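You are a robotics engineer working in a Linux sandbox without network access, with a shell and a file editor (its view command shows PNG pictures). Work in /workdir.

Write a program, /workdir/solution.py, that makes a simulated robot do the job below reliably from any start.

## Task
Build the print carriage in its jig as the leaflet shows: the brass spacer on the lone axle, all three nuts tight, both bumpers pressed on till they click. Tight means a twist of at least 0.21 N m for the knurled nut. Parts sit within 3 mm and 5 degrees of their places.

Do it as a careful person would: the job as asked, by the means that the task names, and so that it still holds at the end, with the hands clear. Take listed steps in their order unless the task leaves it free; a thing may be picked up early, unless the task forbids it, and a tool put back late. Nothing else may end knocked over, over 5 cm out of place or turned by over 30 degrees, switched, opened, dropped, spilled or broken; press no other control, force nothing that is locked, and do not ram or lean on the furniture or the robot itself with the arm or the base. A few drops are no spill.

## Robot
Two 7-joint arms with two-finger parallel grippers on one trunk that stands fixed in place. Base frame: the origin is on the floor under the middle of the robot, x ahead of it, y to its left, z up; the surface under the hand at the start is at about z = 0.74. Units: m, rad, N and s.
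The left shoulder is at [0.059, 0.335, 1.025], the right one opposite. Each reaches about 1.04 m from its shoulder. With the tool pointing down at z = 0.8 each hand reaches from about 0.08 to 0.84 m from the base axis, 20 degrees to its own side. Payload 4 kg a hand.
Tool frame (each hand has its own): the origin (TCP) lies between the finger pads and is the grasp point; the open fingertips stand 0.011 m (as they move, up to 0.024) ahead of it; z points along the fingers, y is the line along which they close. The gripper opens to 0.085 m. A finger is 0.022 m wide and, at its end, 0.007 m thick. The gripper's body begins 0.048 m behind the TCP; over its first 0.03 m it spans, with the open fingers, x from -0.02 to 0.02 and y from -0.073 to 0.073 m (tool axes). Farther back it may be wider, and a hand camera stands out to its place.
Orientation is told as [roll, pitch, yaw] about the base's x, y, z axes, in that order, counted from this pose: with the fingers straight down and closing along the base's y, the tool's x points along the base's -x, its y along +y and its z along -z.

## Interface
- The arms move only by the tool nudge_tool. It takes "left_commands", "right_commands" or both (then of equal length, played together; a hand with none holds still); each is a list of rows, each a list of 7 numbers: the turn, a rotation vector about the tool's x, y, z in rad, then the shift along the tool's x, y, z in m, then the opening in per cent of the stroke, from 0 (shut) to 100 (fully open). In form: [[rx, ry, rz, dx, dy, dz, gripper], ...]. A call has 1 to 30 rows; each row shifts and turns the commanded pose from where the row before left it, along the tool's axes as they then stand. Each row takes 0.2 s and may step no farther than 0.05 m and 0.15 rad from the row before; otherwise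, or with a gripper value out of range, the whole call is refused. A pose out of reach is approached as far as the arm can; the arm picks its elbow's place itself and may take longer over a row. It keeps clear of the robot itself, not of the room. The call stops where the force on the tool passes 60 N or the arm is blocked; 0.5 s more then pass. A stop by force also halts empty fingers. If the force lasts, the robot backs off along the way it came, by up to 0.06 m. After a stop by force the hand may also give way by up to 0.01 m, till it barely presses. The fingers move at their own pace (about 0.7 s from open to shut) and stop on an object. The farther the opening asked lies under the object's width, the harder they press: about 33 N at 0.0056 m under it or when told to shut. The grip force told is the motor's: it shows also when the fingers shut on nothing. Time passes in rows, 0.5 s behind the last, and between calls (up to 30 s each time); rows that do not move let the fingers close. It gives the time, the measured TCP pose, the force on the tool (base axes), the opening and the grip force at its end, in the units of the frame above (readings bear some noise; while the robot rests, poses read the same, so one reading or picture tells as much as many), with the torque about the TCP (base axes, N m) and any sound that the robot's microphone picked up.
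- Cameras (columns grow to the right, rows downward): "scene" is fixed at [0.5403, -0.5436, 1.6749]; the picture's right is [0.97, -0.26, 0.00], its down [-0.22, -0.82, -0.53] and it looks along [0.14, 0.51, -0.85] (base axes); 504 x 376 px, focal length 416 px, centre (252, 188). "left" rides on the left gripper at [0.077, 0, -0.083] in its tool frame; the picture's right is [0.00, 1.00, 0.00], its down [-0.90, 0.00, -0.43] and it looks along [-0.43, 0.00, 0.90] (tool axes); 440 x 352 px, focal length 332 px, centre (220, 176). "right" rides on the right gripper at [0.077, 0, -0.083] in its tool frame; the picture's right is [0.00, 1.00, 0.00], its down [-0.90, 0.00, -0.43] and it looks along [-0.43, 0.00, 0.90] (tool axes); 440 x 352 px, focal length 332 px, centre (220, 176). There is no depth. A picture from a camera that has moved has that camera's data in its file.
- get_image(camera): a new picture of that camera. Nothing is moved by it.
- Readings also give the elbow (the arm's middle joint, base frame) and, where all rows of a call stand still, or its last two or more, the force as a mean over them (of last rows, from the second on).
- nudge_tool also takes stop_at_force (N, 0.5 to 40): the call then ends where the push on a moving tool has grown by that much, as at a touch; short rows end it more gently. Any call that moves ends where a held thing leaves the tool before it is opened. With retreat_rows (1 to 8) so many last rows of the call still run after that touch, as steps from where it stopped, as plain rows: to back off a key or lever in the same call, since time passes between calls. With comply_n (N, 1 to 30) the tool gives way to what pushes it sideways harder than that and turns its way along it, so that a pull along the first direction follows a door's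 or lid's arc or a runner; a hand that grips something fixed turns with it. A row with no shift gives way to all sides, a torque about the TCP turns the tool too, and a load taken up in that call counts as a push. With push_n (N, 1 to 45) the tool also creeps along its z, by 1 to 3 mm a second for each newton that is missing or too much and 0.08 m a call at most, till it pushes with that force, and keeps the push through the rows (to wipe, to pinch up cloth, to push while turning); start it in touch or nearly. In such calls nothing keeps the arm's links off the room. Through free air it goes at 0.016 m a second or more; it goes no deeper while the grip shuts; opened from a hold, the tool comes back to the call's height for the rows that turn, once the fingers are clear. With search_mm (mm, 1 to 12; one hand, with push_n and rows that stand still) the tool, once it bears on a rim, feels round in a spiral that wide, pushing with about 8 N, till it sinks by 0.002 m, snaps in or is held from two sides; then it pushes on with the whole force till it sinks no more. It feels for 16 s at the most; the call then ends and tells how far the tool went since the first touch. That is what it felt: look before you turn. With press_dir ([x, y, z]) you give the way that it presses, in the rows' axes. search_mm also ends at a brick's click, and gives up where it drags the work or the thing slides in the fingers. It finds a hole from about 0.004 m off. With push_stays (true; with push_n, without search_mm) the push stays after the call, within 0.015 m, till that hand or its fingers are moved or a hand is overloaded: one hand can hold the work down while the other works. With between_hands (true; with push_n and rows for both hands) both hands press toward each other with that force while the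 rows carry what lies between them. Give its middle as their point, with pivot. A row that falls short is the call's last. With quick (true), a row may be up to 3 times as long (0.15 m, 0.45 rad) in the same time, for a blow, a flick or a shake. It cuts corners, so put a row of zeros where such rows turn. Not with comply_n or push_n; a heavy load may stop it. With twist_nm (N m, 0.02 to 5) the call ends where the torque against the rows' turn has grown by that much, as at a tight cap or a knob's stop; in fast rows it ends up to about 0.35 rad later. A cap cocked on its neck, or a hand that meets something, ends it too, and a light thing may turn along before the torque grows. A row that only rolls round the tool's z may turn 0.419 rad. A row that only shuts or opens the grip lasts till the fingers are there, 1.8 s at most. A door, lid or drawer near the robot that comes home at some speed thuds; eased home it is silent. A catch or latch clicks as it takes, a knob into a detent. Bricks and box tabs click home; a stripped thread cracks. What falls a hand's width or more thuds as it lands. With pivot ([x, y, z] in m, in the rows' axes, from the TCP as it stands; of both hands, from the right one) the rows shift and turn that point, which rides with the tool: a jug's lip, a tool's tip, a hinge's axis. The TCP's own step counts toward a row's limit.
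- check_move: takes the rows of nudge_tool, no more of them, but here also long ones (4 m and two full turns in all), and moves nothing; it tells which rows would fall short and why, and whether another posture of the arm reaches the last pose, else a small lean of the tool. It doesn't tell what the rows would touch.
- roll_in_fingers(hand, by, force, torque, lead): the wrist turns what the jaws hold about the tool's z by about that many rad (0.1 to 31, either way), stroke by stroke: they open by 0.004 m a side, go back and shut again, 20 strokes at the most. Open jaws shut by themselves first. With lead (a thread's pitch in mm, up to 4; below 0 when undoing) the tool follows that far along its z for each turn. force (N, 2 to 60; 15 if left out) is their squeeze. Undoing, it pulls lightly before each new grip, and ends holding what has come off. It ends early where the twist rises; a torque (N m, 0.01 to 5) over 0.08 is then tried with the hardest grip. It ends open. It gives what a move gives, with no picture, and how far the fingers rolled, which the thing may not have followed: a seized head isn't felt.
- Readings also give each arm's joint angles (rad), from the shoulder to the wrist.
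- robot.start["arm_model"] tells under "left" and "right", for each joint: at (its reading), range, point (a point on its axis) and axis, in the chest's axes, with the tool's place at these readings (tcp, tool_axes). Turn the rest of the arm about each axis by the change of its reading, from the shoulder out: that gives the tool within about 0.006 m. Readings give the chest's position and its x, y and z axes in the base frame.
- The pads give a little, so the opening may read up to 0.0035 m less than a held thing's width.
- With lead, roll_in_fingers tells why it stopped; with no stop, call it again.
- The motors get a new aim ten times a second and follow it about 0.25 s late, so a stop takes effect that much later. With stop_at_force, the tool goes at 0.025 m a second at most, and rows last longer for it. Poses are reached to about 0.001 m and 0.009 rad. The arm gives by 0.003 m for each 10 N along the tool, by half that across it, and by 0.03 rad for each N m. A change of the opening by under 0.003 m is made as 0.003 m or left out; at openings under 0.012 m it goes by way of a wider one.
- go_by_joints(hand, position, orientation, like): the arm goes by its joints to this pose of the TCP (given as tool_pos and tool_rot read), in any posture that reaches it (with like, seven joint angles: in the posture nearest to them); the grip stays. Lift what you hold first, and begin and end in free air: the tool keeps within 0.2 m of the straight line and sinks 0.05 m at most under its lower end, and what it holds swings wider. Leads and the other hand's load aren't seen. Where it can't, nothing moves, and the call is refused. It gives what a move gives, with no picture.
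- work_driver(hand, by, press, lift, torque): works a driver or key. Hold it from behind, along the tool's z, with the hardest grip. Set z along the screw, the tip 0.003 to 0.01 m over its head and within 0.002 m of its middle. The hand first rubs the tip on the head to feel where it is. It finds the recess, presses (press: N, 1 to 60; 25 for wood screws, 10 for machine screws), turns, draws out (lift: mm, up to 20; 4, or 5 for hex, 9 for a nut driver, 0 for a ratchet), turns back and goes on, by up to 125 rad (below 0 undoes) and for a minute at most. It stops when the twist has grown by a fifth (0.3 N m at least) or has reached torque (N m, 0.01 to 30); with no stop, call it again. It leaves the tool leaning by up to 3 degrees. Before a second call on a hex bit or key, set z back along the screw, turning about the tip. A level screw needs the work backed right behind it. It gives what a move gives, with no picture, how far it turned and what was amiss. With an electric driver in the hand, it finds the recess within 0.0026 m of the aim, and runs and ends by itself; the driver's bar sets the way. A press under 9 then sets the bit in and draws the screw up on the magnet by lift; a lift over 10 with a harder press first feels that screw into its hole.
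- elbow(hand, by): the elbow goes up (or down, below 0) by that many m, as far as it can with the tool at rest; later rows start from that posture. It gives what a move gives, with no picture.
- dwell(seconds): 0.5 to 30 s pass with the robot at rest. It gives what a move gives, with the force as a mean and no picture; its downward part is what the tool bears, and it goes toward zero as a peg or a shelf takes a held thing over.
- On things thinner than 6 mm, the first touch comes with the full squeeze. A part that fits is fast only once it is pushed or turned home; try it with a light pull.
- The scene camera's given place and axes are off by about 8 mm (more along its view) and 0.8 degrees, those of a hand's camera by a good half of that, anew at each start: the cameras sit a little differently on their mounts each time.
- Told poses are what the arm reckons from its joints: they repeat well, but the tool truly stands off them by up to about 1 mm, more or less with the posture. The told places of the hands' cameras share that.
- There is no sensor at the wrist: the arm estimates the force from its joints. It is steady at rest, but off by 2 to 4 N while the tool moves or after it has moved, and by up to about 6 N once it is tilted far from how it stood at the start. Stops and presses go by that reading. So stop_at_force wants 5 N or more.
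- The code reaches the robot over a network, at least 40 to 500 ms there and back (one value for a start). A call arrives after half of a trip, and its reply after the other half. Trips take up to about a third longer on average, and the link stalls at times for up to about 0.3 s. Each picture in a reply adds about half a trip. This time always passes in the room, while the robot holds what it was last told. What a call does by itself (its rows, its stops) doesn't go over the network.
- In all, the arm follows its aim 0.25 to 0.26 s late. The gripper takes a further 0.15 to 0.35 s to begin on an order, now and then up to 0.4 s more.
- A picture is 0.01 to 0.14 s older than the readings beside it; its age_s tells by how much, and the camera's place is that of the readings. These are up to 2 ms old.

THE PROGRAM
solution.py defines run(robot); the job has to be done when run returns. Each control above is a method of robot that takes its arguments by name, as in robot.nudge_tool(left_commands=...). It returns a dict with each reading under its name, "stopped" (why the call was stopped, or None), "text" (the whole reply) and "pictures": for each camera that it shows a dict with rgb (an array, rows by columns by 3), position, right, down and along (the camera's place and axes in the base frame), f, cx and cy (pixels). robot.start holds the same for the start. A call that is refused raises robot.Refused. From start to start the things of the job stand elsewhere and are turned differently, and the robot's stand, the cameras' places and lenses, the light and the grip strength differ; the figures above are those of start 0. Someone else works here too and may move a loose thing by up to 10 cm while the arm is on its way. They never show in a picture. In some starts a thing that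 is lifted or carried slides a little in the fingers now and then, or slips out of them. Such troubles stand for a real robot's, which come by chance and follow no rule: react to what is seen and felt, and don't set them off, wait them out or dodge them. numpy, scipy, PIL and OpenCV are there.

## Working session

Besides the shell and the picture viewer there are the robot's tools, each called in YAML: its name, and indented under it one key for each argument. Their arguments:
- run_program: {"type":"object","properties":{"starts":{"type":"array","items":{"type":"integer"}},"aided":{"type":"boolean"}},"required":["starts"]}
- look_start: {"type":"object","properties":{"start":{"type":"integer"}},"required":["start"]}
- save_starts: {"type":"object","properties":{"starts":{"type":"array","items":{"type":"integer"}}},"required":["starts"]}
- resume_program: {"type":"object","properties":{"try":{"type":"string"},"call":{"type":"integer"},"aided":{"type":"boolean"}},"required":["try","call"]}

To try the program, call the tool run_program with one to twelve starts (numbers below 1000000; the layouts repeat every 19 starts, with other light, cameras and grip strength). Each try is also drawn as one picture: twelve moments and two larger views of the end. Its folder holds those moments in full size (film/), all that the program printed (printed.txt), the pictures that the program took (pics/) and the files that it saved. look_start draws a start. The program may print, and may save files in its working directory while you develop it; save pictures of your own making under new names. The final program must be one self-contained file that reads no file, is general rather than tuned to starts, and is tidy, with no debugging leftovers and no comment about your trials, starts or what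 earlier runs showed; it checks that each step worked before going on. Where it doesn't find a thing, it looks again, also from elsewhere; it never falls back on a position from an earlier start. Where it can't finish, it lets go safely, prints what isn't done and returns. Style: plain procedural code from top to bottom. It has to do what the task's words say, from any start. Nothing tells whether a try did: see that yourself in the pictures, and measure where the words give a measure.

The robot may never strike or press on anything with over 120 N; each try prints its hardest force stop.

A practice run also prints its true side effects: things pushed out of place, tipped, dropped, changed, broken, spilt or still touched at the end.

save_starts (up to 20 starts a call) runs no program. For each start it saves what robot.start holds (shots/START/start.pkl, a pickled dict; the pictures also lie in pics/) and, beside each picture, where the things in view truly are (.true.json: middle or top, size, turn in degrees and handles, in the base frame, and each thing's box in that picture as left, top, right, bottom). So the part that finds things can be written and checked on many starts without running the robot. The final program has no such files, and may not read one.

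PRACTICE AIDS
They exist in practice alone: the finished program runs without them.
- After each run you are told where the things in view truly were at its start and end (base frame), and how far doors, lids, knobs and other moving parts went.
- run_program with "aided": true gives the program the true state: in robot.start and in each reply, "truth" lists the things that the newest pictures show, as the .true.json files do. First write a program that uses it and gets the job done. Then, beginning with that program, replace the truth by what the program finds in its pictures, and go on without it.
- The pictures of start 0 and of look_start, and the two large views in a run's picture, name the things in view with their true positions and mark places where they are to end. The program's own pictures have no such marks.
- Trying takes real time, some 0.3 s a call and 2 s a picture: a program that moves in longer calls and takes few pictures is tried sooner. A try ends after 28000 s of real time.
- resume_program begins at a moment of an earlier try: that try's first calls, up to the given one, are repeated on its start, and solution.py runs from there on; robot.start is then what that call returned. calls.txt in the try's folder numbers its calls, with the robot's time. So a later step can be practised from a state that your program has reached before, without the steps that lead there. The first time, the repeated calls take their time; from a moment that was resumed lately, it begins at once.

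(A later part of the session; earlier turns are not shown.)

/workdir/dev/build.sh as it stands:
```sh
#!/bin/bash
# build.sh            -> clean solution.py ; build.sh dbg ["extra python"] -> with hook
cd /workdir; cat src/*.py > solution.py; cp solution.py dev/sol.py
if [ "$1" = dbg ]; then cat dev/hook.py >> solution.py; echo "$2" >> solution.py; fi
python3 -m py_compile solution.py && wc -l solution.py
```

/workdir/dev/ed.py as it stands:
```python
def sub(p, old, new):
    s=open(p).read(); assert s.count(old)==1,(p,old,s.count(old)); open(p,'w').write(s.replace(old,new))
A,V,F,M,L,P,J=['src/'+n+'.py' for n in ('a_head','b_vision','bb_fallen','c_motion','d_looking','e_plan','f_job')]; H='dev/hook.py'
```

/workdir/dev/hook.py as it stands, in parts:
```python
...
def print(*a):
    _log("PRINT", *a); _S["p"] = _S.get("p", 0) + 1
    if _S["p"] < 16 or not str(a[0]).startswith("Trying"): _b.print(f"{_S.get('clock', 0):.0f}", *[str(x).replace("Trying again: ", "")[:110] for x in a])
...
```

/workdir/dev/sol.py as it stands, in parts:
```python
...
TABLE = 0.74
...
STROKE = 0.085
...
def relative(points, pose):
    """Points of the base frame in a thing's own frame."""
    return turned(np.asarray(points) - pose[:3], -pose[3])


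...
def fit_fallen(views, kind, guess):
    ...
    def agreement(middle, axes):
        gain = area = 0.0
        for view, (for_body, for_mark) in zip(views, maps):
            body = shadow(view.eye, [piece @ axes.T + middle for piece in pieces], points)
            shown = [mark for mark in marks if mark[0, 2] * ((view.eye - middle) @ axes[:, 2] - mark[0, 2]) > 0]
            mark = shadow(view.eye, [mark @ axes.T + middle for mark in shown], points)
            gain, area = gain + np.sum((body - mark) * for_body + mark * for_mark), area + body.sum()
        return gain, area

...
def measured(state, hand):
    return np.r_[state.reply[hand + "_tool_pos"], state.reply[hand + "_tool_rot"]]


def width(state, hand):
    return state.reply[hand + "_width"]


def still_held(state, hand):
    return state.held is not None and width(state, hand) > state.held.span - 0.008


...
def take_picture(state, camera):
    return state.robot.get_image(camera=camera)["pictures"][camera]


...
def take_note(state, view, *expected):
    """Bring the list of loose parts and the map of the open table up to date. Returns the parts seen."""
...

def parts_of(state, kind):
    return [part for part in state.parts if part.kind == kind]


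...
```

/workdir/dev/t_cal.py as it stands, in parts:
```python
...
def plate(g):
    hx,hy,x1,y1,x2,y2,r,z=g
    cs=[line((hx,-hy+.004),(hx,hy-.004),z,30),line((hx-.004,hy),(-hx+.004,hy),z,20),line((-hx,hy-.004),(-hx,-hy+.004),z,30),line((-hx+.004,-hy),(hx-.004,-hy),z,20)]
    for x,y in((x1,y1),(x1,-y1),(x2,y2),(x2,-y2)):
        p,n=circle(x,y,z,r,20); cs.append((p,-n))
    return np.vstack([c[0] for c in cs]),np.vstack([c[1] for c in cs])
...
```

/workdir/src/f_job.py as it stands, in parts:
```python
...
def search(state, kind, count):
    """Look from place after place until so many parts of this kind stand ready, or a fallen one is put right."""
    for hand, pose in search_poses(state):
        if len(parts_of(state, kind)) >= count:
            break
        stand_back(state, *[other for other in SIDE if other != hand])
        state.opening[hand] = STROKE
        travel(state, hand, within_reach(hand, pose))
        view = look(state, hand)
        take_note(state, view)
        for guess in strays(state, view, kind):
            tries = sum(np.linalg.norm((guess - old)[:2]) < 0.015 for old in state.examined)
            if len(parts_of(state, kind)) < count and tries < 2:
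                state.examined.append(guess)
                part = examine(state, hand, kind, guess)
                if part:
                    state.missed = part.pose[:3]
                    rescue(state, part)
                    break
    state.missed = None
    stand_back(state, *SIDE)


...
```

run_program:
  starts: [22,25,26,31]
  aided: true

```text
start 22: the program ran to its end; ended at 1144 s after 561 calls; force stops 0; side effects: carriage spacer on the floor; picture: runs/016_start22/film.png
truly, at the start (base frame, m): round wheel spacer middle [0.697, 0.044, 0.746], turned -98.0 degrees; guide wheel middle [0.41, 0.172, 0.747], turned 115.0 degrees; round wheel spacer middle [0.643, 0.21, 0.746], turned -23.0 degrees; guide wheel middle [0.534, 0.31, 0.747], turned 26.0 degrees; hex wheel spacer middle [0.494, 0.236, 0.746], turned -177.0 degrees; guide wheel middle [0.696, 0.126, 0.747], turned 125.0 degrees; wheel yoke middle [0.67, -0.362, 0.745], turned 94.0 degrees; knurled nut middle [0.439, -0.096, 0.749], turned 110.0 degrees; knurled nut middle [0.474, -0.234, 0.749], turned -61.0 degrees; knurled nut middle [0.52, -0.377, 0.749], turned -70.0 degrees; end bumper middle [0.54, -0.191, 0.75], turned -102.0 degrees; end bumper middle [0.736, -0.045, 0.75], turned -88.0 degrees; carriage plate middle [0.59, -0.02, 0.783], turned -90.0 degrees
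truly, at the end (base frame, m): round wheel spacer middle [0.624, 0.037, 0.77], turned -98.0 degrees; guide wheel middle [0.41, 0.172, 0.747], turned 115.0 degrees; guide wheel middle [0.534, 0.31, 0.747], turned 26.0 degrees; hex wheel spacer middle [0.555, -0.02, 0.77], turned -30.0 degrees; guide wheel middle [0.696, 0.126, 0.747], turned 125.0 degrees; knurled nut middle [0.439, -0.096, 0.749], turned 110.0 degrees; knurled nut middle [0.474, -0.234, 0.749], turned -61.0 degrees; knurled nut middle [0.52, -0.377, 0.749], turned -70.0 degrees; end bumper middle [0.54, -0.191, 0.75], turned -102.0 degrees; end bumper middle [0.736, -0.045, 0.75], turned -88.0 degrees; carriage plate middle [0.59, -0.02, 0.783], turned -90.0 degrees; leaflet middle [0.921, -0.022, 0.873], turned -100.0 degrees
102 DROP brass spacer at [-63, 118, 102] [('hex wheel', [0.581, 0.189, 0.752], 90)].
225 DROP round spacer at [21, 141, 102] [('round whe', [0.664, 0.531, 0.011], 90)].
solution.py:570: RuntimeWarning: invalid value encountered in divide
  return middle, axes, np.divide(*agreement(middle, axes))
1144 Not done: round spacers, wheels, bumpers, yoke, nuts

start 25: the program ran to its end; ended at 4280 s after 2045 calls; force stops 0; side effects: carriage spacer on the floor; picture: runs/016_start25/film.png
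truly, at the start (base frame, m): round wheel spacer middle [0.39, -0.01, 0.746], turned 37.0 degrees; guide wheel middle [0.581, 0.334, 0.747], turned 163.0 degrees; round wheel spacer middle [0.408, 0.226, 0.746], turned 104.0 degrees; guide wheel middle [0.364, 0.359, 0.747], turned -174.0 degrees; hex wheel spacer middle [0.304, 0.058, 0.746], turned -100.0 degrees; guide wheel middle [0.547, 0.243, 0.747], turned -4.0 degrees; wheel yoke middle [0.469, -0.396, 0.745], turned 156.0 degrees; knurled nut middle [0.32, -0.003, 0.749], turned 103.0 degrees; knurled nut middle [0.345, -0.088, 0.749], turned -144.0 degrees; knurled nut middle [0.393, -0.212, 0.749], turned -166.0 degrees; end bumper middle [0.643, -0.371, 0.75], turned 169.0 degrees; end bumper middle [0.295, -0.152, 0.75], turned 138.0 degrees; carriage plate middle [0.49, -0.02, 0.783], turned -90.0 degrees; leaflet middle [0.829, 0.057, 0.873], turned -101.0 degrees
truly, at the end (base frame, m): guide wheel middle [0.581, 0.334, 0.747], turned 163.0 degrees; round wheel spacer middle [0.524, 0.038, 0.77], turned 98.0 degrees; guide wheel middle [0.364, 0.359, 0.747], turned -174.0 degrees; hex wheel spacer middle [0.454, -0.02, 0.77], turned -149.0 degrees; guide wheel middle [0.547, 0.243, 0.747], turned -4.0 degrees; wheel yoke middle [0.469, -0.396, 0.745], turned 156.0 degrees; knurled nut middle [0.32, -0.003, 0.749], turned 103.0 degrees; knurled nut middle [0.345, -0.088, 0.749], turned -144.0 degrees; knurled nut middle [0.388, -0.211, 0.749], turned -167.0 degrees; end bumper middle [0.643, -0.371, 0.75], turned 169.0 degrees; carriage plate middle [0.49, -0.02, 0.783], turned -90.0 degrees
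104 the brass spacer is not seen on its seat.
179 the brass spacer is not between the fingers.
248 DROP round spacer at [-21, 148, 102] [('hex wheel', [0.454, -0.02, 0.77], 180)].
solution.py:570: RuntimeWarning: invalid value encountered in divide
  return middle, axes, np.divide(*agreement(middle, axes))
684 the round spacer is no longer where it was seen.
1880 the round spacer is no longer where it was seen.
2104 the round spacer is no longer where it was seen.
2792 the round spacer is no longer where it was seen.
3048 the round spacer is no longer where it was seen.
3207 the round spacer is not squarely in the fingers.
3497 the round spacer is not squarely in the fingers.
3538 the round spacer is not squarely in the fingers.
4280 Not done: round spacers, wheels, bumpers, yoke, nuts

start 26: the program ran to its end; ended at 994 s after 606 calls; force stops 0; side effects: none; picture: runs/016_start26/film.png
truly, at the start (base frame, m): round wheel spacer middle [0.602, 0.258, 0.746], turned 132.0 degrees; guide wheel middle [0.404, -0.213, 0.747], turned 169.0 degrees; round wheel spacer middle [0.374, 0.113, 0.746], turned 136.0 degrees; guide wheel middle [0.406, 0.011, 0.747], turned 2.0 degrees; hex wheel spacer middle [0.416, 0.171, 0.746], turned 19.0 degrees; guide wheel middle [0.544, 0.159, 0.747], turned -153.0 degrees; wheel yoke middle [0.483, -0.4, 0.745], turned -134.0 degrees; knurled nut middle [0.38, -0.086, 0.749], turned -49.0 degrees; knurled nut middle [0.504, -0.276, 0.749], turned 29.0 degrees; knurled nut middle [0.741, -0.241, 0.749], turned -143.0 degrees; end bumper middle [0.339, -0.225, 0.75], turned 137.0 degrees; end bumper middle [0.322, -0.343, 0.75], turned 81.0 degrees; carriage plate middle [0.54, -0.07, 0.783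], turned -90.0 degrees; leaflet middle [0.858, 0.058, 0.873], turned -71.0 degrees
truly, at the end (base frame, m): guide wheel middle [0.574, -0.128, 0.784], turned 3.0 degrees; guide wheel middle [0.504, -0.07, 0.783], turned -13.0 degrees; hex wheel spacer middle [0.504, -0.07, 0.77], turned 8.0 degrees; guide wheel middle [0.574, -0.012, 0.783], turned -168.0 degrees; wheel yoke middle [0.511, -0.121, 0.781], turned -124.0 degrees; knurled nut middle [0.38, -0.086, 0.749], turned -49.0 degrees; knurled nut middle [0.504, -0.276, 0.749], turned 29.0 degrees; end bumper middle [0.504, 0.008, 0.775], turned 59.0 degrees; end bumper middle [0.504, -0.148, 0.774], turned -99.0 degrees; carriage plate middle [0.54, -0.07, 0.783], turned -90.0 degrees; leaflet middle [0.858, 0.058, 0.873], turned -71.0 degrees
119 DROP round spacer at [29, 84, 102] [('round whe', [0.524, 0.019, 0.77], 180)].
269 DROP wheel at [-44, -96, 102] [('round whe', [0.574, -0.012, 0.77], 180)].
420 DROP bumper at [-56, -87, 102] [('end bumpe', [0.484, -0.16, 0.774], 0)].
486 DROP bumper at [-66, -82, 102] [('end bumpe', [0.448, -0.153, 0.752], 90)].
548 the bumper is no longer where it was seen.
711 DROP yoke at [-7, -67, 102] [('wheel yok', [0.512, -0.122, 0.781], 25)].
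737 the yoke is not clear for the fingers.
763 the yoke is not clear for the fingers.
790 the yoke is not clear for the fingers.
816 the yoke is not clear for the fingers.
857 the right hand fell short of its goal.
874 the right hand fell short of its goal.
889 the yoke is no longer where it was seen.
900 the yoke is no longer where it was seen.
914 the right hand fell short of its goal.
994 Not done: yoke, nuts

start 31: the program ran to its end; ended at 1017 s after 660 calls; force stops 0; side effects: none; picture: runs/016_start31/film.png
truly, at the start (base frame, m): round wheel spacer middle [0.677, 0.335, 0.746], turned 165.0 degrees; guide wheel middle [0.506, -0.065, 0.747], turned 124.0 degrees; round wheel spacer middle [0.749, 0.15, 0.746], turned -134.0 degrees; guide wheel middle [0.609, 0.249, 0.747], turned 78.0 degrees; hex wheel spacer middle [0.535, 0.239, 0.746], turned -77.0 degrees; guide wheel middle [0.769, -0.025, 0.747], turned 170.0 degrees; wheel yoke middle [0.917, -0.264, 0.745], turned -64.0 degrees; knurled nut middle [0.748, -0.197, 0.749], turned -55.0 degrees; knurled nut middle [0.563, -0.349, 0.749], turned -174.0 degrees; knurled nut middle [0.493, -0.303, 0.749], turned 13.0 degrees; end bumper middle [0.594, -0.247, 0.75], turned -51.0 degrees; end bumper middle [0.647, -0.462, 0.75], turned 116.0 degrees; carriage plate middle [0.64, -0.02, 0.783], turned -90.0 degrees
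truly, at the end (base frame, m): guide wheel middle [0.675, -0.078, 0.783], turned 109.0 degrees; guide wheel middle [0.674, 0.038, 0.783], turned 25.0 degrees; hex wheel spacer middle [0.605, -0.02, 0.77], turned 30.0 degrees; guide wheel middle [0.605, -0.02, 0.783], turned 170.0 degrees; wheel yoke middle [0.685, -0.194, 0.757], turned -58.0 degrees; knurled nut middle [0.751, -0.199, 0.751], turned -54.0 degrees; knurled nut middle [0.563, -0.349, 0.749], turned -174.0 degrees; knurled nut middle [0.493, -0.303, 0.749], turned 13.0 degrees; end bumper middle [0.604, 0.058, 0.774], turned 47.0 degrees; end bumper middle [0.604, -0.098, 0.774], turned -22.0 degrees; carriage plate middle [0.64, -0.02, 0.783], turned -90.0 degrees; leaflet middle [0.956, 0.098, 0.873], turned -101.0 degrees
93 DROP brass spacer at [-81, 172, 101] [('hex wheel', [0.55, 0.166, 0.746], 180)].
162 DROP round spacer at [36, 156, 90] [('round whe', [0.606, 0.135, 0.746], 180), ('hex wheel', [0.605, -0.02, 0.
225 the round spacer is not between the fingers.
301 DROP wheel at [9, 141, 102] [].
468 DROP bumper at [-11, -289, 41] [('end bumpe', [0.575, -0.301, 0.75], 180)].
556 DROP bumper at [-37, -90, 102] [('end bumpe', [0.628, -0.236, 0.752], 90)].
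610 the bumper is no longer where it was seen.
757 DROP yoke at [52, -165, 102] [('wheel yok', [0.685, -0.194, 0.757], 14)].
780 the yoke is not between the fingers.
802 the yoke is not between the fingers.
824 the yoke is not between the fingers.
846 the yoke is not between the fingers.
868 the yoke is not between the fingers.
888 the yoke is no longer where it was seen.
900 the yoke is not between the fingers.
1017 Not done: yoke, nuts
```

```bash
cd /workdir
python3 - <<'E'
import sys; sys.path.insert(0,'dev')
from ed import *
sub(F,'        gain = area = 0.0\n','        gain, area = 0.0, 1.0\n')
sub(L,'''def parts_of(state, kind):
    return [part for part in state.parts if part.kind == kind]
''','''def parts_of(state, kind, trust=0.0):
    return [part for part in state.parts if part.kind == kind and part.trust >= trust]
''')
sub(J,'''        if len(parts_of(state, kind)) >= count:''','''        if len(parts_of(state, kind, 0.5)) >= count:''')
sub(J,'''            if len(parts_of(state, kind)) < count and tries < 2:''','''            if len(parts_of(state, kind, 0.5)) < count and tries < 2:''')
sub(J,'''        take_note(state, view)
''','''        take_note(state, view)
        state.parts = [part for part in state.parts if part.kind != kind or part.trust >= 0.5]
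''')
s=open(J).read().replace('parts_of(state, kind, 0.5)','parts_of(state, kind)'); open(J,'w').write(s)
sub(L,'''def parts_of(state, kind, trust=0.0):
    return [part for part in state.parts if part.kind == kind and part.trust >= trust]
''','''def parts_of(state, kind):
    return [part for part in state.parts if part.kind == kind]
''')
E
cat > dev/x_noscrew.py <<'E'
def screw_down(state, hand):
    state.reply = state.robot.roll_in_fingers(hand=hand, by=2, lead=1.25, torque=0.38)
    state.aim[hand], state.opening[hand], state.held = measured(state, hand), width(state, hand), None
_seen_seated = seen_seated
def seen_seated(state, hand, kind, seat):
    return _seen_seated(state, hand, kind, (*seat[:2], seat[2] + 0.007) if kind == "nut" else seat)
_grasp = grasp
def grasp(state, hand, part, grip, pose):
    _grasp(state, hand, part, grip, pose); _S["grasp"] = (_S["clock"], state.aim[hand].copy(), part.kind)
_ease = ease_fingers
def ease_fingers(state, hand, by):
    if state.held and not still_held(state, hand):
        t, p, kind = _S["grasp"]; now = measured(state, hand); dt = _S["clock"] - t
        state.opening[hand] = STROKE; _ease(state, hand, by); take_picture(state, hand)
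        near = [(np.round(1000 * (np.array(t["centre"]) - [*now[:2], TABLE])).astype(int).tolist(), t["tilt"]) for t in _S["truth"] or [] if kind.split()[-1] in t["name"] and (t["tilt"] > 3 or np.linalg.norm(np.array(t["centre"][:2]) - now[:2]) < 0.08)]
        print(f"LOST {kind} dt {dt:.1f} d {np.linalg.norm((now - p)[:2]):.3f} rel {np.round(1000 * relative(now[:3], state.jig)).astype(int).tolist()} {near}")
    else: _ease(state, hand, by)
E
dev/build.sh dbg "$(cat dev/x_noscrew.py)"
```

```text
1439 solution.py
```

run_program:
  starts: [4,11,38,39,40,41,42,43,44,45,46,47]
  aided: true

```text
start 4: the program ran to its end; ended at 760 s after 395 calls; force stops 0; side effects: none; picture: runs/017_start4/film.png
truly, at the start (base frame, m): round wheel spacer middle [0.696, 0.181, 0.746], turned -76.0 degrees; guide wheel middle [0.65, 0.302, 0.747], turned 7.0 degrees; round wheel spacer middle [0.421, 0.053, 0.746], turned 140.0 degrees; guide wheel middle [0.633, 0.175, 0.747], turned 74.0 degrees; hex wheel spacer middle [0.503, 0.246, 0.746], turned 62.0 degrees; guide wheel middle [0.522, 0.16, 0.747], turned 157.0 degrees; wheel yoke middle [0.686, -0.295, 0.745], turned 38.0 degrees; knurled nut middle [0.743, -0.035, 0.749], turned 121.0 degrees; knurled nut middle [0.404, -0.428, 0.749], turned -19.0 degrees; knurled nut middle [0.545, -0.439, 0.749], turned 19.0 degrees; end bumper middle [0.431, -0.038, 0.75], turned -92.0 degrees; end bumper middle [0.763, -0.101, 0.75], turned -90.0 degrees; carriage plate middle [0.59, -0.02, 0.783], turned -90.0 degrees
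truly, at the end (base frame, m): guide wheel middle [0.624, -0.079, 0.783], turned -24.0 degrees; guide wheel middle [0.624, 0.037, 0.783], turned 68.0 degrees; guide wheel middle [0.555, -0.02, 0.783], turned 84.0 degrees; wheel yoke middle [0.588, -0.021, 0.8], turned -90.0 degrees; knurled nut middle [0.624, 0.037, 0.821], turned 21.0 degrees; knurled nut middle [0.554, -0.021, 0.821], turned -48.0 degrees; knurled nut middle [0.624, -0.079, 0.821], turned -66.0 degrees; end bumper middle [0.554, 0.057, 0.774], turned -61.0 degrees; end bumper middle [0.554, -0.099, 0.774], turned -90.0 degrees; carriage plate middle [0.59, -0.021, 0.783], turned -90.0 degrees; leaflet middle [0.954, 0.004, 0.873], turned -96.0 degrees
101 the brass spacer is not between the fingers.
132 the left hand was stopped on its way: stopped in row 3 (left hand): the held thing left the tool; the commande
134 LOST brass spacer dt 1.6 d 0.000 rel [-33, 207, 40] [([-2, -2, 6], 0)]
603 the right hand was stopped on its way: stopped in row 9 (right hand): the held thing left the tool; the comman
605 LOST nut dt 3.9 d 0.147 rel [-135, -269, 41] [([-14, -39, 9], 0)]
760 The carriage is built.

start 11: the program ran to its end; ended at 660 s after 396 calls; force stops 0; side effects: none; picture: runs/017_start11/film.png
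truly, at the start (base frame, m): round wheel spacer middle [0.67, 0.36, 0.746], turned -55.0 degrees; guide wheel middle [0.751, 0.458, 0.747], turned 2.0 degrees; round wheel spacer middle [0.578, 0.287, 0.746], turned -19.0 degrees; guide wheel middle [0.507, 0.38, 0.747], turned -123.0 degrees; hex wheel spacer middle [0.509, 0.1, 0.746], turned 112.0 degrees; guide wheel middle [0.524, 0.264, 0.747], turned 98.0 degrees; wheel yoke middle [0.58, -0.178, 0.745], turned -50.0 degrees; knurled nut middle [0.549, -0.324, 0.749], turned -97.0 degrees; knurled nut middle [0.484, 0.044, 0.749], turned -21.0 degrees; knurled nut middle [0.49, -0.025, 0.749], turned 82.0 degrees; end bumper middle [0.719, -0.289, 0.75], turned 100.0 degrees; end bumper middle [0.462, -0.094, 0.75], turned 168.0 degrees; carriage plate middle [0.64, 0.08, 0.783], turned -90.0 degrees
truly, at the end (base frame, m): guide wheel middle [0.675, 0.022, 0.783], turned -28.0 degrees; guide wheel middle [0.675, 0.138, 0.783], turned -153.0 degrees; guide wheel middle [0.604, 0.081, 0.783], turned 85.0 degrees; wheel yoke middle [0.639, 0.08, 0.8], turned -90.0 degrees; knurled nut middle [0.674, 0.022, 0.821], turned -88.0 degrees; knurled nut middle [0.674, 0.138, 0.821], turned -132.0 degrees; knurled nut middle [0.604, 0.08, 0.821], turned -19.0 degrees; end bumper middle [0.604, 0.002, 0.775], turned 127.0 degrees; end bumper middle [0.604, 0.158, 0.774], turned 17.0 degrees; carriage plate middle [0.64, 0.08, 0.783], turned -90.0 degrees; leaflet middle [0.913, 0.018, 0.873], turned -108.0 degrees
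430 the right hand was stopped on its way: stopped in row 11 (right hand): the held thing left the tool; the comma
431 LOST nut dt 3.8 d 0.290 rel [6, -131, 96] [([-12, -38, 9], 0)]
510 the right hand was stopped on its way: stopped in row 6 (right hand): the held thing left the tool; the comman
512 LOST nut dt 2.9 d 0.054 rel [13, -118, 104] [([-1, -35, 14], 90)]
660 The carriage is built.

start 38: the program ran to its end; ended at 738 s after 395 calls; force stops 0; side effects: none; picture: runs/017_start38/film.png
truly, at the start (base frame, m): round wheel spacer middle [0.598, 0.277, 0.746], turned -155.0 degrees; guide wheel middle [0.748, 0.269, 0.747], turned 178.0 degrees; round wheel spacer middle [0.483, 0.271, 0.746], turned -159.0 degrees; guide wheel middle [0.475, 0.174, 0.747], turned -142.0 degrees; hex wheel spacer middle [0.624, 0.396, 0.746], turned -141.0 degrees; guide wheel middle [0.739, 0.147, 0.747], turned 34.0 degrees; wheel yoke middle [0.615, -0.295, 0.745], turned 50.0 degrees; knurled nut middle [0.766, -0.017, 0.749], turned 80.0 degrees; knurled nut middle [0.533, 0.017, 0.749], turned -54.0 degrees; knurled nut middle [0.876, -0.289, 0.749], turned 56.0 degrees; end bumper middle [0.456, -0.119, 0.75], turned -20.0 degrees; end bumper middle [0.506, -0.061, 0.75], turned -159.0 degrees; carriage plate middle [0.64, -0.02, 0.783], turned -90.0 degrees
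truly, at the end (base frame, m): guide wheel middle [0.604, -0.021, 0.783], turned 153.0 degrees; guide wheel middle [0.674, -0.079, 0.783], turned -100.0 degrees; guide wheel middle [0.674, 0.037, 0.783], turned 16.0 degrees; wheel yoke middle [0.638, -0.021, 0.8], turned -89.0 degrees; knurled nut middle [0.604, -0.021, 0.821], turned -1.0 degrees; knurled nut middle [0.674, 0.038, 0.821], turned -162.0 degrees; knurled nut middle [0.674, -0.078, 0.821], turned -29.0 degrees; end bumper middle [0.604, 0.057, 0.774], turned 150.0 degrees; end bumper middle [0.604, -0.099, 0.774], turned -174.0 degrees; carriage plate middle [0.64, -0.021, 0.783], turned -90.0 degrees; leaflet middle [0.961, 0.029, 0.873], turned -80.0 degrees
289 the right hand was stopped on its way: stopped in row 4 (right hand): the held thing left the tool; the comman
291 LOST wheel dt 1.3 d 0.002 rel [-166, 195, 40] [([-5, 3, 7], 0)]
738 The carriage is built.

start 39: the program ran to its end; ended at 569 s after 330 calls; force stops 0; side effects: none; picture: runs/017_start39/film.png
truly, at the start (base frame, m): round wheel spacer middle [0.505, 0.421, 0.746], turned 8.0 degrees; guide wheel middle [0.519, 0.28, 0.747], turned 102.0 degrees; round wheel spacer middle [0.588, 0.335, 0.746], turned -96.0 degrees; guide wheel middle [0.422, 0.098, 0.747], turned -135.0 degrees; hex wheel spacer middle [0.448, 0.284, 0.746], turned -48.0 degrees; guide wheel middle [0.726, 0.135, 0.747], turned 175.0 degrees; wheel yoke middle [0.775, -0.21, 0.745], turned 108.0 degrees; knurled nut middle [0.467, -0.061, 0.749], turned -41.0 degrees; knurled nut middle [0.415, -0.2, 0.749], turned 38.0 degrees; knurled nut middle [0.717, -0.038, 0.749], turned -78.0 degrees; end bumper middle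 [0.723, 0.034, 0.75], turned 166.0 degrees; end bumper middle [0.448, -0.368, 0.75], turned -86.0 degrees; carriage plate middle [0.59, 0.08, 0.783], turned -90.0 degrees
truly, at the end (base frame, m): guide wheel middle [0.624, 0.022, 0.783], turned 87.0 degrees; guide wheel middle [0.554, 0.08, 0.783], turned 179.0 degrees; guide wheel middle [0.625, 0.138, 0.783], turned 173.0 degrees; wheel yoke middle [0.589, 0.081, 0.8], turned -90.0 degrees; knurled nut middle [0.625, 0.138, 0.821], turned -130.0 degrees; knurled nut middle [0.555, 0.08, 0.821], turned -13.0 degrees; knurled nut middle [0.625, 0.022, 0.821], turned -176.0 degrees; end bumper middle [0.554, 0.158, 0.774], turned 163.0 degrees; end bumper middle [0.554, 0.002, 0.774], turned -32.0 degrees; carriage plate middle [0.591, 0.08, 0.783], turned -90.0 degrees; leaflet middle [0.928, 0.132, 0.873], turned -73.0 degrees
225 the wheel is not between the fingers.
569 The carriage is built.

start 40: the program ran to its end; ended at 553 s after 317 calls; force stops 0; side effects: none; picture: runs/017_start40/film.png
truly, at the start (base frame, m): round wheel spacer middle [0.293, 0.2, 0.746], turned -144.0 degrees; guide wheel middle [0.618, 0.315, 0.747], turned 17.0 degrees; round wheel spacer middle [0.403, 0.347, 0.746], turned -66.0 degrees; guide wheel middle [0.32, 0.068, 0.747], turned -80.0 degrees; hex wheel spacer middle [0.369, 0.297, 0.746], turned 107.0 degrees; guide wheel middle [0.461, 0.253, 0.747], turned 140.0 degrees; wheel yoke middle [0.61, -0.16, 0.745], turned 75.0 degrees; knurled nut middle [0.64, -0.019, 0.749], turned 102.0 degrees; knurled nut middle [0.307, -0.01, 0.749], turned -16.0 degrees; knurled nut middle [0.343, -0.184, 0.749], turned -27.0 degrees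; end bumper middle [0.407, -0.28, 0.75], turned -56.0 degrees; end bumper middle [0.375, -0.132, 0.75], turned 0.0 degrees; carriage plate middle [0.49, 0.08, 0.783], turned -90.0 degrees; leaflet middle [0.837, 0.057, 0.873], turned -86.0 degrees
truly, at the end (base frame, m): guide wheel middle [0.524, 0.138, 0.783], turned -9.0 degrees; guide wheel middle [0.524, 0.022, 0.783], turned -140.0 degrees; guide wheel middle [0.454, 0.08, 0.783], turned 46.0 degrees; wheel yoke middle [0.489, 0.08, 0.8], turned -90.0 degrees; knurled nut middle [0.454, 0.08, 0.821], turned -23.0 degrees; knurled nut middle [0.524, 0.138, 0.821], turned 75.0 degrees; knurled nut middle [0.524, 0.022, 0.821], turned -142.0 degrees; end bumper middle [0.454, 0.158, 0.775], turned -15.0 degrees; end bumper middle [0.454, 0.002, 0.775], turned 2.0 degrees; carriage plate middle [0.49, 0.08, 0.783], turned -90.0 degrees; leaflet middle [0.837, 0.057, 0.873], turned -86.0 degrees
552 The carriage is built.

start 41: the program ran to its end; ended at 565 s after 322 calls; force stops 0; side effects: none; picture: runs/017_start41/film.png
truly, at the start (base frame, m): round wheel spacer middle [0.697, 0.044, 0.746], turned -98.0 degrees; guide wheel middle [0.41, 0.172, 0.747], turned 115.0 degrees; round wheel spacer middle [0.643, 0.21, 0.746], turned -23.0 degrees; guide wheel middle [0.534, 0.31, 0.747], turned 26.0 degrees; hex wheel spacer middle [0.494, 0.236, 0.746], turned -177.0 degrees; guide wheel middle [0.696, 0.126, 0.747], turned 125.0 degrees; wheel yoke middle [0.67, -0.362, 0.745], turned 94.0 degrees; knurled nut middle [0.439, -0.096, 0.749], turned 110.0 degrees; knurled nut middle [0.474, -0.234, 0.749], turned -61.0 degrees; knurled nut middle [0.52, -0.377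, 0.749], turned -70.0 degrees; end bumper middle [0.54, -0.191, 0.75], turned -102.0 degrees; end bumper middle [0.736, -0.045, 0.75], turned -88.0 degrees; carriage plate middle [0.59, -0.02, 0.783], turned -90.0 degrees
truly, at the end (base frame, m): guide wheel middle [0.555, -0.02, 0.783], turned -53.0 degrees; guide wheel middle [0.624, -0.078, 0.783], turned -7.0 degrees; guide wheel middle [0.624, 0.038, 0.783], turned 115.0 degrees; wheel yoke middle [0.589, -0.019, 0.8], turned -90.0 degrees; knurled nut middle [0.554, -0.02, 0.821], turned 6.0 degrees; knurled nut middle [0.624, -0.078, 0.821], turned -160.0 degrees; knurled nut middle [0.624, 0.038, 0.821], turned -141.0 degrees; end bumper middle [0.555, 0.058, 0.774], turned -11.0 degrees; end bumper middle [0.554, -0.098, 0.774], turned -88.0 degrees; carriage plate middle [0.59, -0.02, 0.783], turned -90.0 degrees; leaflet middle [0.921, -0.022, 0.873], turned -100.0 degrees
565 The carriage is built.

start 42: the program ran to its end; ended at 1822 s after 1103 calls; force stops 0; side effects: none; picture: runs/017_start42/film.png
truly, at the start (base frame, m): round wheel spacer middle [0.696, 0.181, 0.746], turned -76.0 degrees; guide wheel middle [0.65, 0.302, 0.747], turned 7.0 degrees; round wheel spacer middle [0.421, 0.053, 0.746], turned 140.0 degrees; guide wheel middle [0.633, 0.176, 0.747], turned 74.0 degrees; hex wheel spacer middle [0.503, 0.246, 0.746], turned 62.0 degrees; guide wheel middle [0.522, 0.16, 0.747], turned 157.0 degrees; wheel yoke middle [0.686, -0.295, 0.745], turned 38.0 degrees; knurled nut middle [0.743, -0.034, 0.749], turned 121.0 degrees; knurled nut middle [0.404, -0.428, 0.749], turned -19.0 degrees; knurled nut middle [0.545, -0.439, 0.749], turned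 19.0 degrees; end bumper middle [0.431, -0.037, 0.75], turned -92.0 degrees; end bumper middle [0.763, -0.1, 0.75], turned -90.0 degrees; carriage plate middle [0.59, -0.02, 0.783], turned -90.0 degrees
truly, at the end (base frame, m): guide wheel middle [0.554, -0.02, 0.783], turned -28.0 degrees; guide wheel middle [0.624, -0.078, 0.783], turned 49.0 degrees; guide wheel middle [0.625, 0.038, 0.783], turned 92.0 degrees; wheel yoke middle [0.589, -0.02, 0.8], turned -90.0 degrees; knurled nut middle [0.632, 0.19, 0.749], turned 179.0 degrees; knurled nut middle [0.624, -0.078, 0.821], turned 18.0 degrees; knurled nut middle [0.554, -0.02, 0.821], turned -41.0 degrees; end bumper middle [0.554, 0.058, 0.774], turned -62.0 degrees; end bumper middle [0.554, -0.098, 0.774], turned -91.0 degrees; carriage plate middle [0.59, -0.02, 0.783], turned -90.0 degrees; leaflet middle [0.954, 0.004, 0.873], turned -96.0 degrees
128 the left hand was stopped on its way: stopped in row 3 (left hand): the held thing left the tool; the commande
130 LOST round spacer dt 1.1 d 0.000 rel [107, 201, 41] [([1, 1, 6], 0)]
412 the right hand was stopped on its way: stopped in row 3 (right hand): the held thing left the tool; the comman
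414 LOST yoke dt 1.1 d 0.001 rel [91, -269, 41] [([7, -7, 5], 0)]
590 the left hand was stopped on its way: stopped in row 3 (left hand): the held thing left the tool; the commande
592 LOST nut dt 1.4 d 0.002 rel [31, 178, 41] [([9, 41, 9], 180)]
639 the nut is no longer where it was seen.
687 the nut is no longer where it was seen.
735 the nut is no longer where it was seen.
782 the nut is no longer where it was seen.
830 the nut is no longer where it was seen.
879 the nut is no longer where it was seen.
927 the nut is no longer where it was seen.
975 the nut is no longer where it was seen.
1023 the nut is no longer where it was seen.
1056 LOST nut dt 2.7 d 0.002 rel [40, 220, 41] [([5, -7, 9], 180)]
1524 LOST nut dt 2.3 d 0.001 rel [40, 209, 41] [([2, 0, 9], 180)]
1822 Not done: nuts

start 43: the program ran to its end; ended at 618 s after 329 calls; force stops 0; side effects: none; picture: runs/017_start43/film.png
truly, at the start (base frame, m): round wheel spacer middle [0.281, -0.103, 0.746], turned -55.0 degrees; guide wheel middle [0.638, 0.178, 0.747], turned 7.0 degrees; round wheel spacer middle [0.565, 0.224, 0.746], turned -15.0 degrees; guide wheel middle [0.43, 0.234, 0.747], turned -157.0 degrees; hex wheel spacer middle [0.317, 0.129, 0.746], turned 161.0 degrees; guide wheel middle [0.379, 0.412, 0.747], turned -76.0 degrees; wheel yoke middle [0.356, -0.305, 0.745], turned 14.0 degrees; knurled nut middle [0.638, -0.029, 0.749], turned -104.0 degrees; knurled nut middle [0.327, 0.01, 0.749], turned -50.0 degrees; knurled nut middle [0.381, -0.129, 0.749], turned -135.0 degrees; end bumper middle [0.329, -0.05, 0.75], turned -64.0 degrees; end bumper middle [0.654, -0.082, 0.75], turned -165.0 degrees; carriage plate middle [0.49, 0.03, 0.783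], turned -90.0 degrees; leaflet middle [0.787, -0.041, 0.873], turned -92.0 degrees
truly, at the end (base frame, m): guide wheel middle [0.524, -0.028, 0.783], turned -22.0 degrees; guide wheel middle [0.525, 0.088, 0.783], turned -172.0 degrees; guide wheel middle [0.455, 0.03, 0.783], turned -135.0 degrees; wheel yoke middle [0.488, 0.03, 0.8], turned -90.0 degrees; knurled nut middle [0.524, 0.088, 0.821], turned 148.0 degrees; knurled nut middle [0.454, 0.03, 0.821], turned -145.0 degrees; knurled nut middle [0.524, -0.028, 0.821], turned 123.0 degrees; end bumper middle [0.454, -0.048, 0.774], turned -49.0 degrees; end bumper middle [0.454, 0.108, 0.774], turned -151.0 degrees; carriage plate middle [0.49, 0.03, 0.783], turned -90.0 degrees; leaflet middle [0.787, -0.041, 0.873], turned -92.0 degrees
618 The carriage is built.

start 44: the program ran to its end; ended at 557 s after 322 calls; force stops 0; side effects: none; picture: runs/017_start44/film.png
truly, at the start (base frame, m): round wheel spacer middle [0.39, -0.01, 0.746], turned 37.0 degrees; guide wheel middle [0.581, 0.334, 0.747], turned 163.0 degrees; round wheel spacer middle [0.408, 0.226, 0.746], turned 104.0 degrees; guide wheel middle [0.364, 0.359, 0.747], turned -174.0 degrees; hex wheel spacer middle [0.304, 0.058, 0.746], turned -100.0 degrees; guide wheel middle [0.547, 0.243, 0.747], turned -4.0 degrees; wheel yoke middle [0.469, -0.396, 0.745], turned 156.0 degrees; knurled nut middle [0.32, -0.003, 0.749], turned 103.0 degrees; knurled nut middle [0.345, -0.088, 0.749], turned -144.0 degrees; knurled nut middle [0.393, -0.212, 0.749], turned -166.0 degrees; end bumper middle [0.643, -0.371, 0.75], turned 169.0 degrees; end bumper middle [0.295, -0.152, 0.75], turned 138.0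 degrees; carriage plate middle [0.49, -0.02, 0.783], turned -90.0 degrees; leaflet middle [0.829, 0.057, 0.873], turned -101.0 degrees
truly, at the end (base frame, m): guide wheel middle [0.524, -0.079, 0.783], turned 118.0 degrees; guide wheel middle [0.525, 0.037, 0.783], turned 143.0 degrees; guide wheel middle [0.454, -0.02, 0.783], turned -30.0 degrees; wheel yoke middle [0.488, -0.02, 0.8], turned -90.0 degrees; knurled nut middle [0.524, 0.038, 0.821], turned -83.0 degrees; knurled nut middle [0.524, -0.078, 0.821], turned 79.0 degrees; knurled nut middle [0.454, -0.02, 0.821], turned 97.0 degrees; end bumper middle [0.454, -0.098, 0.774], turned -150.0 degrees; end bumper middle [0.454, 0.058, 0.774], turned -42.0 degrees; carriage plate middle [0.49, -0.02, 0.783], turned -90.0 degrees; leaflet middle [0.829, 0.057, 0.873], turned -101.0 degrees
557 The carriage is built.

start 45: the program ran to its end; ended at 714 s after 400 calls; force stops 0; side effects: none; picture: runs/017_start45/film.png
truly, at the start (base frame, m): round wheel spacer middle [0.602, 0.258, 0.746], turned 132.0 degrees; guide wheel middle [0.404, -0.213, 0.747], turned 169.0 degrees; round wheel spacer middle [0.374, 0.113, 0.746], turned 136.0 degrees; guide wheel middle [0.406, 0.011, 0.747], turned 2.0 degrees; hex wheel spacer middle [0.416, 0.171, 0.746], turned 19.0 degrees; guide wheel middle [0.544, 0.159, 0.747], turned -153.0 degrees; wheel yoke middle [0.483, -0.4, 0.745], turned -134.0 degrees; knurled nut middle [0.38, -0.086, 0.749], turned -49.0 degrees; knurled nut middle [0.504, -0.276, 0.749], turned 29.0 degrees; knurled nut middle [0.741, -0.241, 0.749], turned -143.0 degrees; end bumper middle [0.339, -0.225, 0.75], turned 137.0 degrees; end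 bumper middle [0.322, -0.343, 0.75], turned 81.0 degrees; carriage plate middle [0.54, -0.07, 0.783], turned -90.0 degrees
truly, at the end (base frame, m): guide wheel middle [0.574, -0.128, 0.783], turned 169.0 degrees; guide wheel middle [0.504, -0.069, 0.783], turned -12.0 degrees; hex wheel spacer middle [0.504, -0.07, 0.77], turned -30.0 degrees; guide wheel middle [0.573, -0.012, 0.783], turned 70.0 degrees; wheel yoke middle [0.538, -0.07, 0.8], turned -90.0 degrees; knurled nut middle [0.574, -0.012, 0.821], turned -172.0 degrees; knurled nut middle [0.574, -0.128, 0.821], turned -70.0 degrees; knurled nut middle [0.504, -0.07, 0.821], turned 124.0 degrees; end bumper middle [0.504, 0.008, 0.774], turned 151.0 degrees; end bumper middle [0.504, -0.148, 0.774], turned -105.0 degrees; carriage plate middle [0.54, -0.07, 0.783], turned -90.0 degrees; leaflet middle [0.858, 0.058, 0.873], turned -71.0 degrees
142 the left hand was stopped on its way: stopped in row 8 (left hand): the held thing left the tool; the commande
144 LOST round spacer dt 3.7 d 0.177 rel [37, 153, 73] [([3, 50, 6], 0)]
294 the left hand was stopped on its way: stopped in row 5 (left hand): the held thing left the tool; the commande
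296 LOST wheel dt 3.1 d 0.098 rel [21, 134, 97] [([14, -76, 30], 0), ([-9, 27, 7], 0)]
400 the bumper is not between the fingers.
569 the right hand was stopped on its way: stopped in row 6 (right hand): the held thing left the tool; the comman
570 LOST nut dt 3.2 d 0.152 rel [49, -186, 42] [([61, 3, 9], 0)]
714 The carriage is built.

start 46: the program ran to its end; ended at 2330 s after 1237 calls; force stops 0; side effects: none; picture: runs/017_start46/film.png
truly, at the start (base frame, m): round wheel spacer middle [0.433, 0.492, 0.746], turned 9.0 degrees; guide wheel middle [0.439, 0.063, 0.747], turned -151.0 degrees; round wheel spacer middle [0.584, 0.487, 0.746], turned 89.0 degrees; guide wheel middle [0.621, 0.346, 0.747], turned -7.0 degrees; hex wheel spacer middle [0.469, 0.415, 0.746], turned 155.0 degrees; guide wheel middle [0.623, 0.426, 0.747], turned 39.0 degrees; wheel yoke middle [0.662, -0.225, 0.745], turned 114.0 degrees; knurled nut middle [0.679, -0.063, 0.749], turned -72.0 degrees; knurled nut middle [0.517, -0.32, 0.749], turned -145.0 degrees; knurled nut middle [0.394, -0.147, 0.749], turned 46.0 degrees; end bumper middle [0.491, 0.225, 0.75], turned -3.0 degrees; end bumper middle [0.584, -0.06, 0.75], turned -120.0 degrees; carriage plate middle [0.59, 0.13, 0.783], turned -90.0 degrees
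truly, at the end (base frame, m): round wheel spacer middle [0.625, 0.188, 0.77], turned -27.0 degrees; guide wheel middle [0.625, 0.188, 0.783], turned 137.0 degrees; guide wheel middle [0.555, 0.13, 0.783], turned -39.0 degrees; hex wheel spacer middle [0.555, 0.129, 0.77], turned 90.0 degrees; guide wheel middle [0.625, 0.072, 0.783], turned 12.0 degrees; wheel yoke middle [0.589, 0.13, 0.8], turned -90.0 degrees; knurled nut middle [0.624, 0.072, 0.821], turned -175.0 degrees; knurled nut middle [0.517, -0.32, 0.749], turned -145.0 degrees; knurled nut middle [0.472, -0.03, 0.749], turned 148.0 degrees; end bumper middle [0.554, 0.208, 0.774], turned 166.0 degrees; end bumper middle [0.554, 0.052, 0.774], turned -104.0 degrees; carriage plate middle [0.59, 0.13, 0.783], turned -90.0 degrees; leaflet middle [0.93, 0.064, 0.873], turned -87.0 degrees
106 the left hand was stopped on its way: stopped in row 7 (left hand): the held thing left the tool; the commande
108 LOST brass spacer dt 3.5 d 0.161 rel [-74, 131, 94] [([-11, 33, 6], 0)]
333 the left hand was stopped on its way: stopped in row 4 (left hand): the held thing left the tool; the commande
335 LOST wheel dt 1.4 d 0.000 rel [-151, -66, 41] [([3, -2, 7], 0)]
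367 the left hand was stopped on its way: stopped in row 5 (left hand): the held thing left the tool; the commande
369 LOST wheel dt 3.3 d 0.091 rel [-73, -16, 101] [([-45, -57, 7], 180), ([37, 17, 43], 0), ([37, 17, 30], 0)]
497 the left hand was stopped on its way: stopped in row 4 (left hand): the held thing left the tool; the commande
499 LOST bumper dt 4.9 d 0.065 rel [-37, 79, 61] [([-22, 9, 36], 90)]
557 the bumper is no longer where it was seen.
764 the right hand was stopped on its way: stopped in row 19 (right hand): the held thing left the tool; the comma
765 LOST nut dt 5.7 d 0.238 rel [-78, -70, 102] [([-30, -78, 9], 180)]
828 the nut is no longer where it was seen.
883 the nut is no longer where it was seen.
939 the nut is no longer where it was seen.
996 the nut is no longer where it was seen.
1927 LOST nut dt 2.6 d 0.000 rel [-121, -157, 41] [([1, 0, 9], 180)]
2330 Not done: nuts

start 47: the program ran to its end; ended at 1335 s after 691 calls; force stops 0; side effects: none; picture: runs/017_start47/film.png
truly, at the start (base frame, m): round wheel spacer middle [0.762, 0.27, 0.746], turned 168.0 degrees; guide wheel middle [0.835, 0.182, 0.747], turned 25.0 degrees; round wheel spacer middle [0.668, 0.237, 0.746], turned -84.0 degrees; guide wheel middle [0.581, 0.322, 0.747], turned 132.0 degrees; hex wheel spacer middle [0.56, 0.036, 0.746], turned 106.0 degrees; guide wheel middle [0.545, 0.225, 0.747], turned -102.0 degrees; wheel yoke middle [0.815, -0.2, 0.745], turned 93.0 degrees; knurled nut middle [0.576, -0.109, 0.749], turned 172.0 degrees; knurled nut middle [0.606, -0.158, 0.749], turned -79.0 degrees; knurled nut middle [0.529, -0.248, 0.749], turned -156.0 degrees; end bumper middle [0.543, 0.163, 0.75], turned -154.0 degrees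; end bumper middle [0.5, -0.055, 0.75], turned -112.0 degrees; carriage plate middle [0.69, 0.03, 0.783], turned -90.0 degrees
truly, at the end (base frame, m): guide wheel middle [0.725, -0.028, 0.783], turned -6.0 degrees; guide wheel middle [0.686, 0.157, 0.753], turned 141.0 degrees; hex wheel spacer middle [0.655, 0.03, 0.77], turned 150.0 degrees; guide wheel middle [0.724, 0.087, 0.783], turned -146.0 degrees; wheel yoke middle [0.815, -0.2, 0.745], turned 93.0 degrees; knurled nut middle [0.576, -0.109, 0.749], turned 172.0 degrees; knurled nut middle [0.606, -0.158, 0.749], turned -79.0 degrees; knurled nut middle [0.529, -0.248, 0.749], turned -156.0 degrees; end bumper middle [0.543, 0.163, 0.75], turned -154.0 degrees; end bumper middle [0.5, -0.055, 0.75], turned -112.0 degrees; carriage plate middle [0.69, 0.03, 0.783], turned -90.0 degrees; leaflet middle [1.039, 0.118, 0.873], turned -101.0 degrees
256 the left hand was stopped on its way: stopped in row 10 (left hand): the held thing left the tool; the command
258 LOST wheel dt 4.2 d 0.234 rel [15, 93, 105] [([21, -34, 30], 0), ([-18, 35, 13], 0)]
819 the wheel is not between the fingers.
959 the wheel is not between the fingers.
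1335 Not done: wheels, bumpers, yoke, nuts
```

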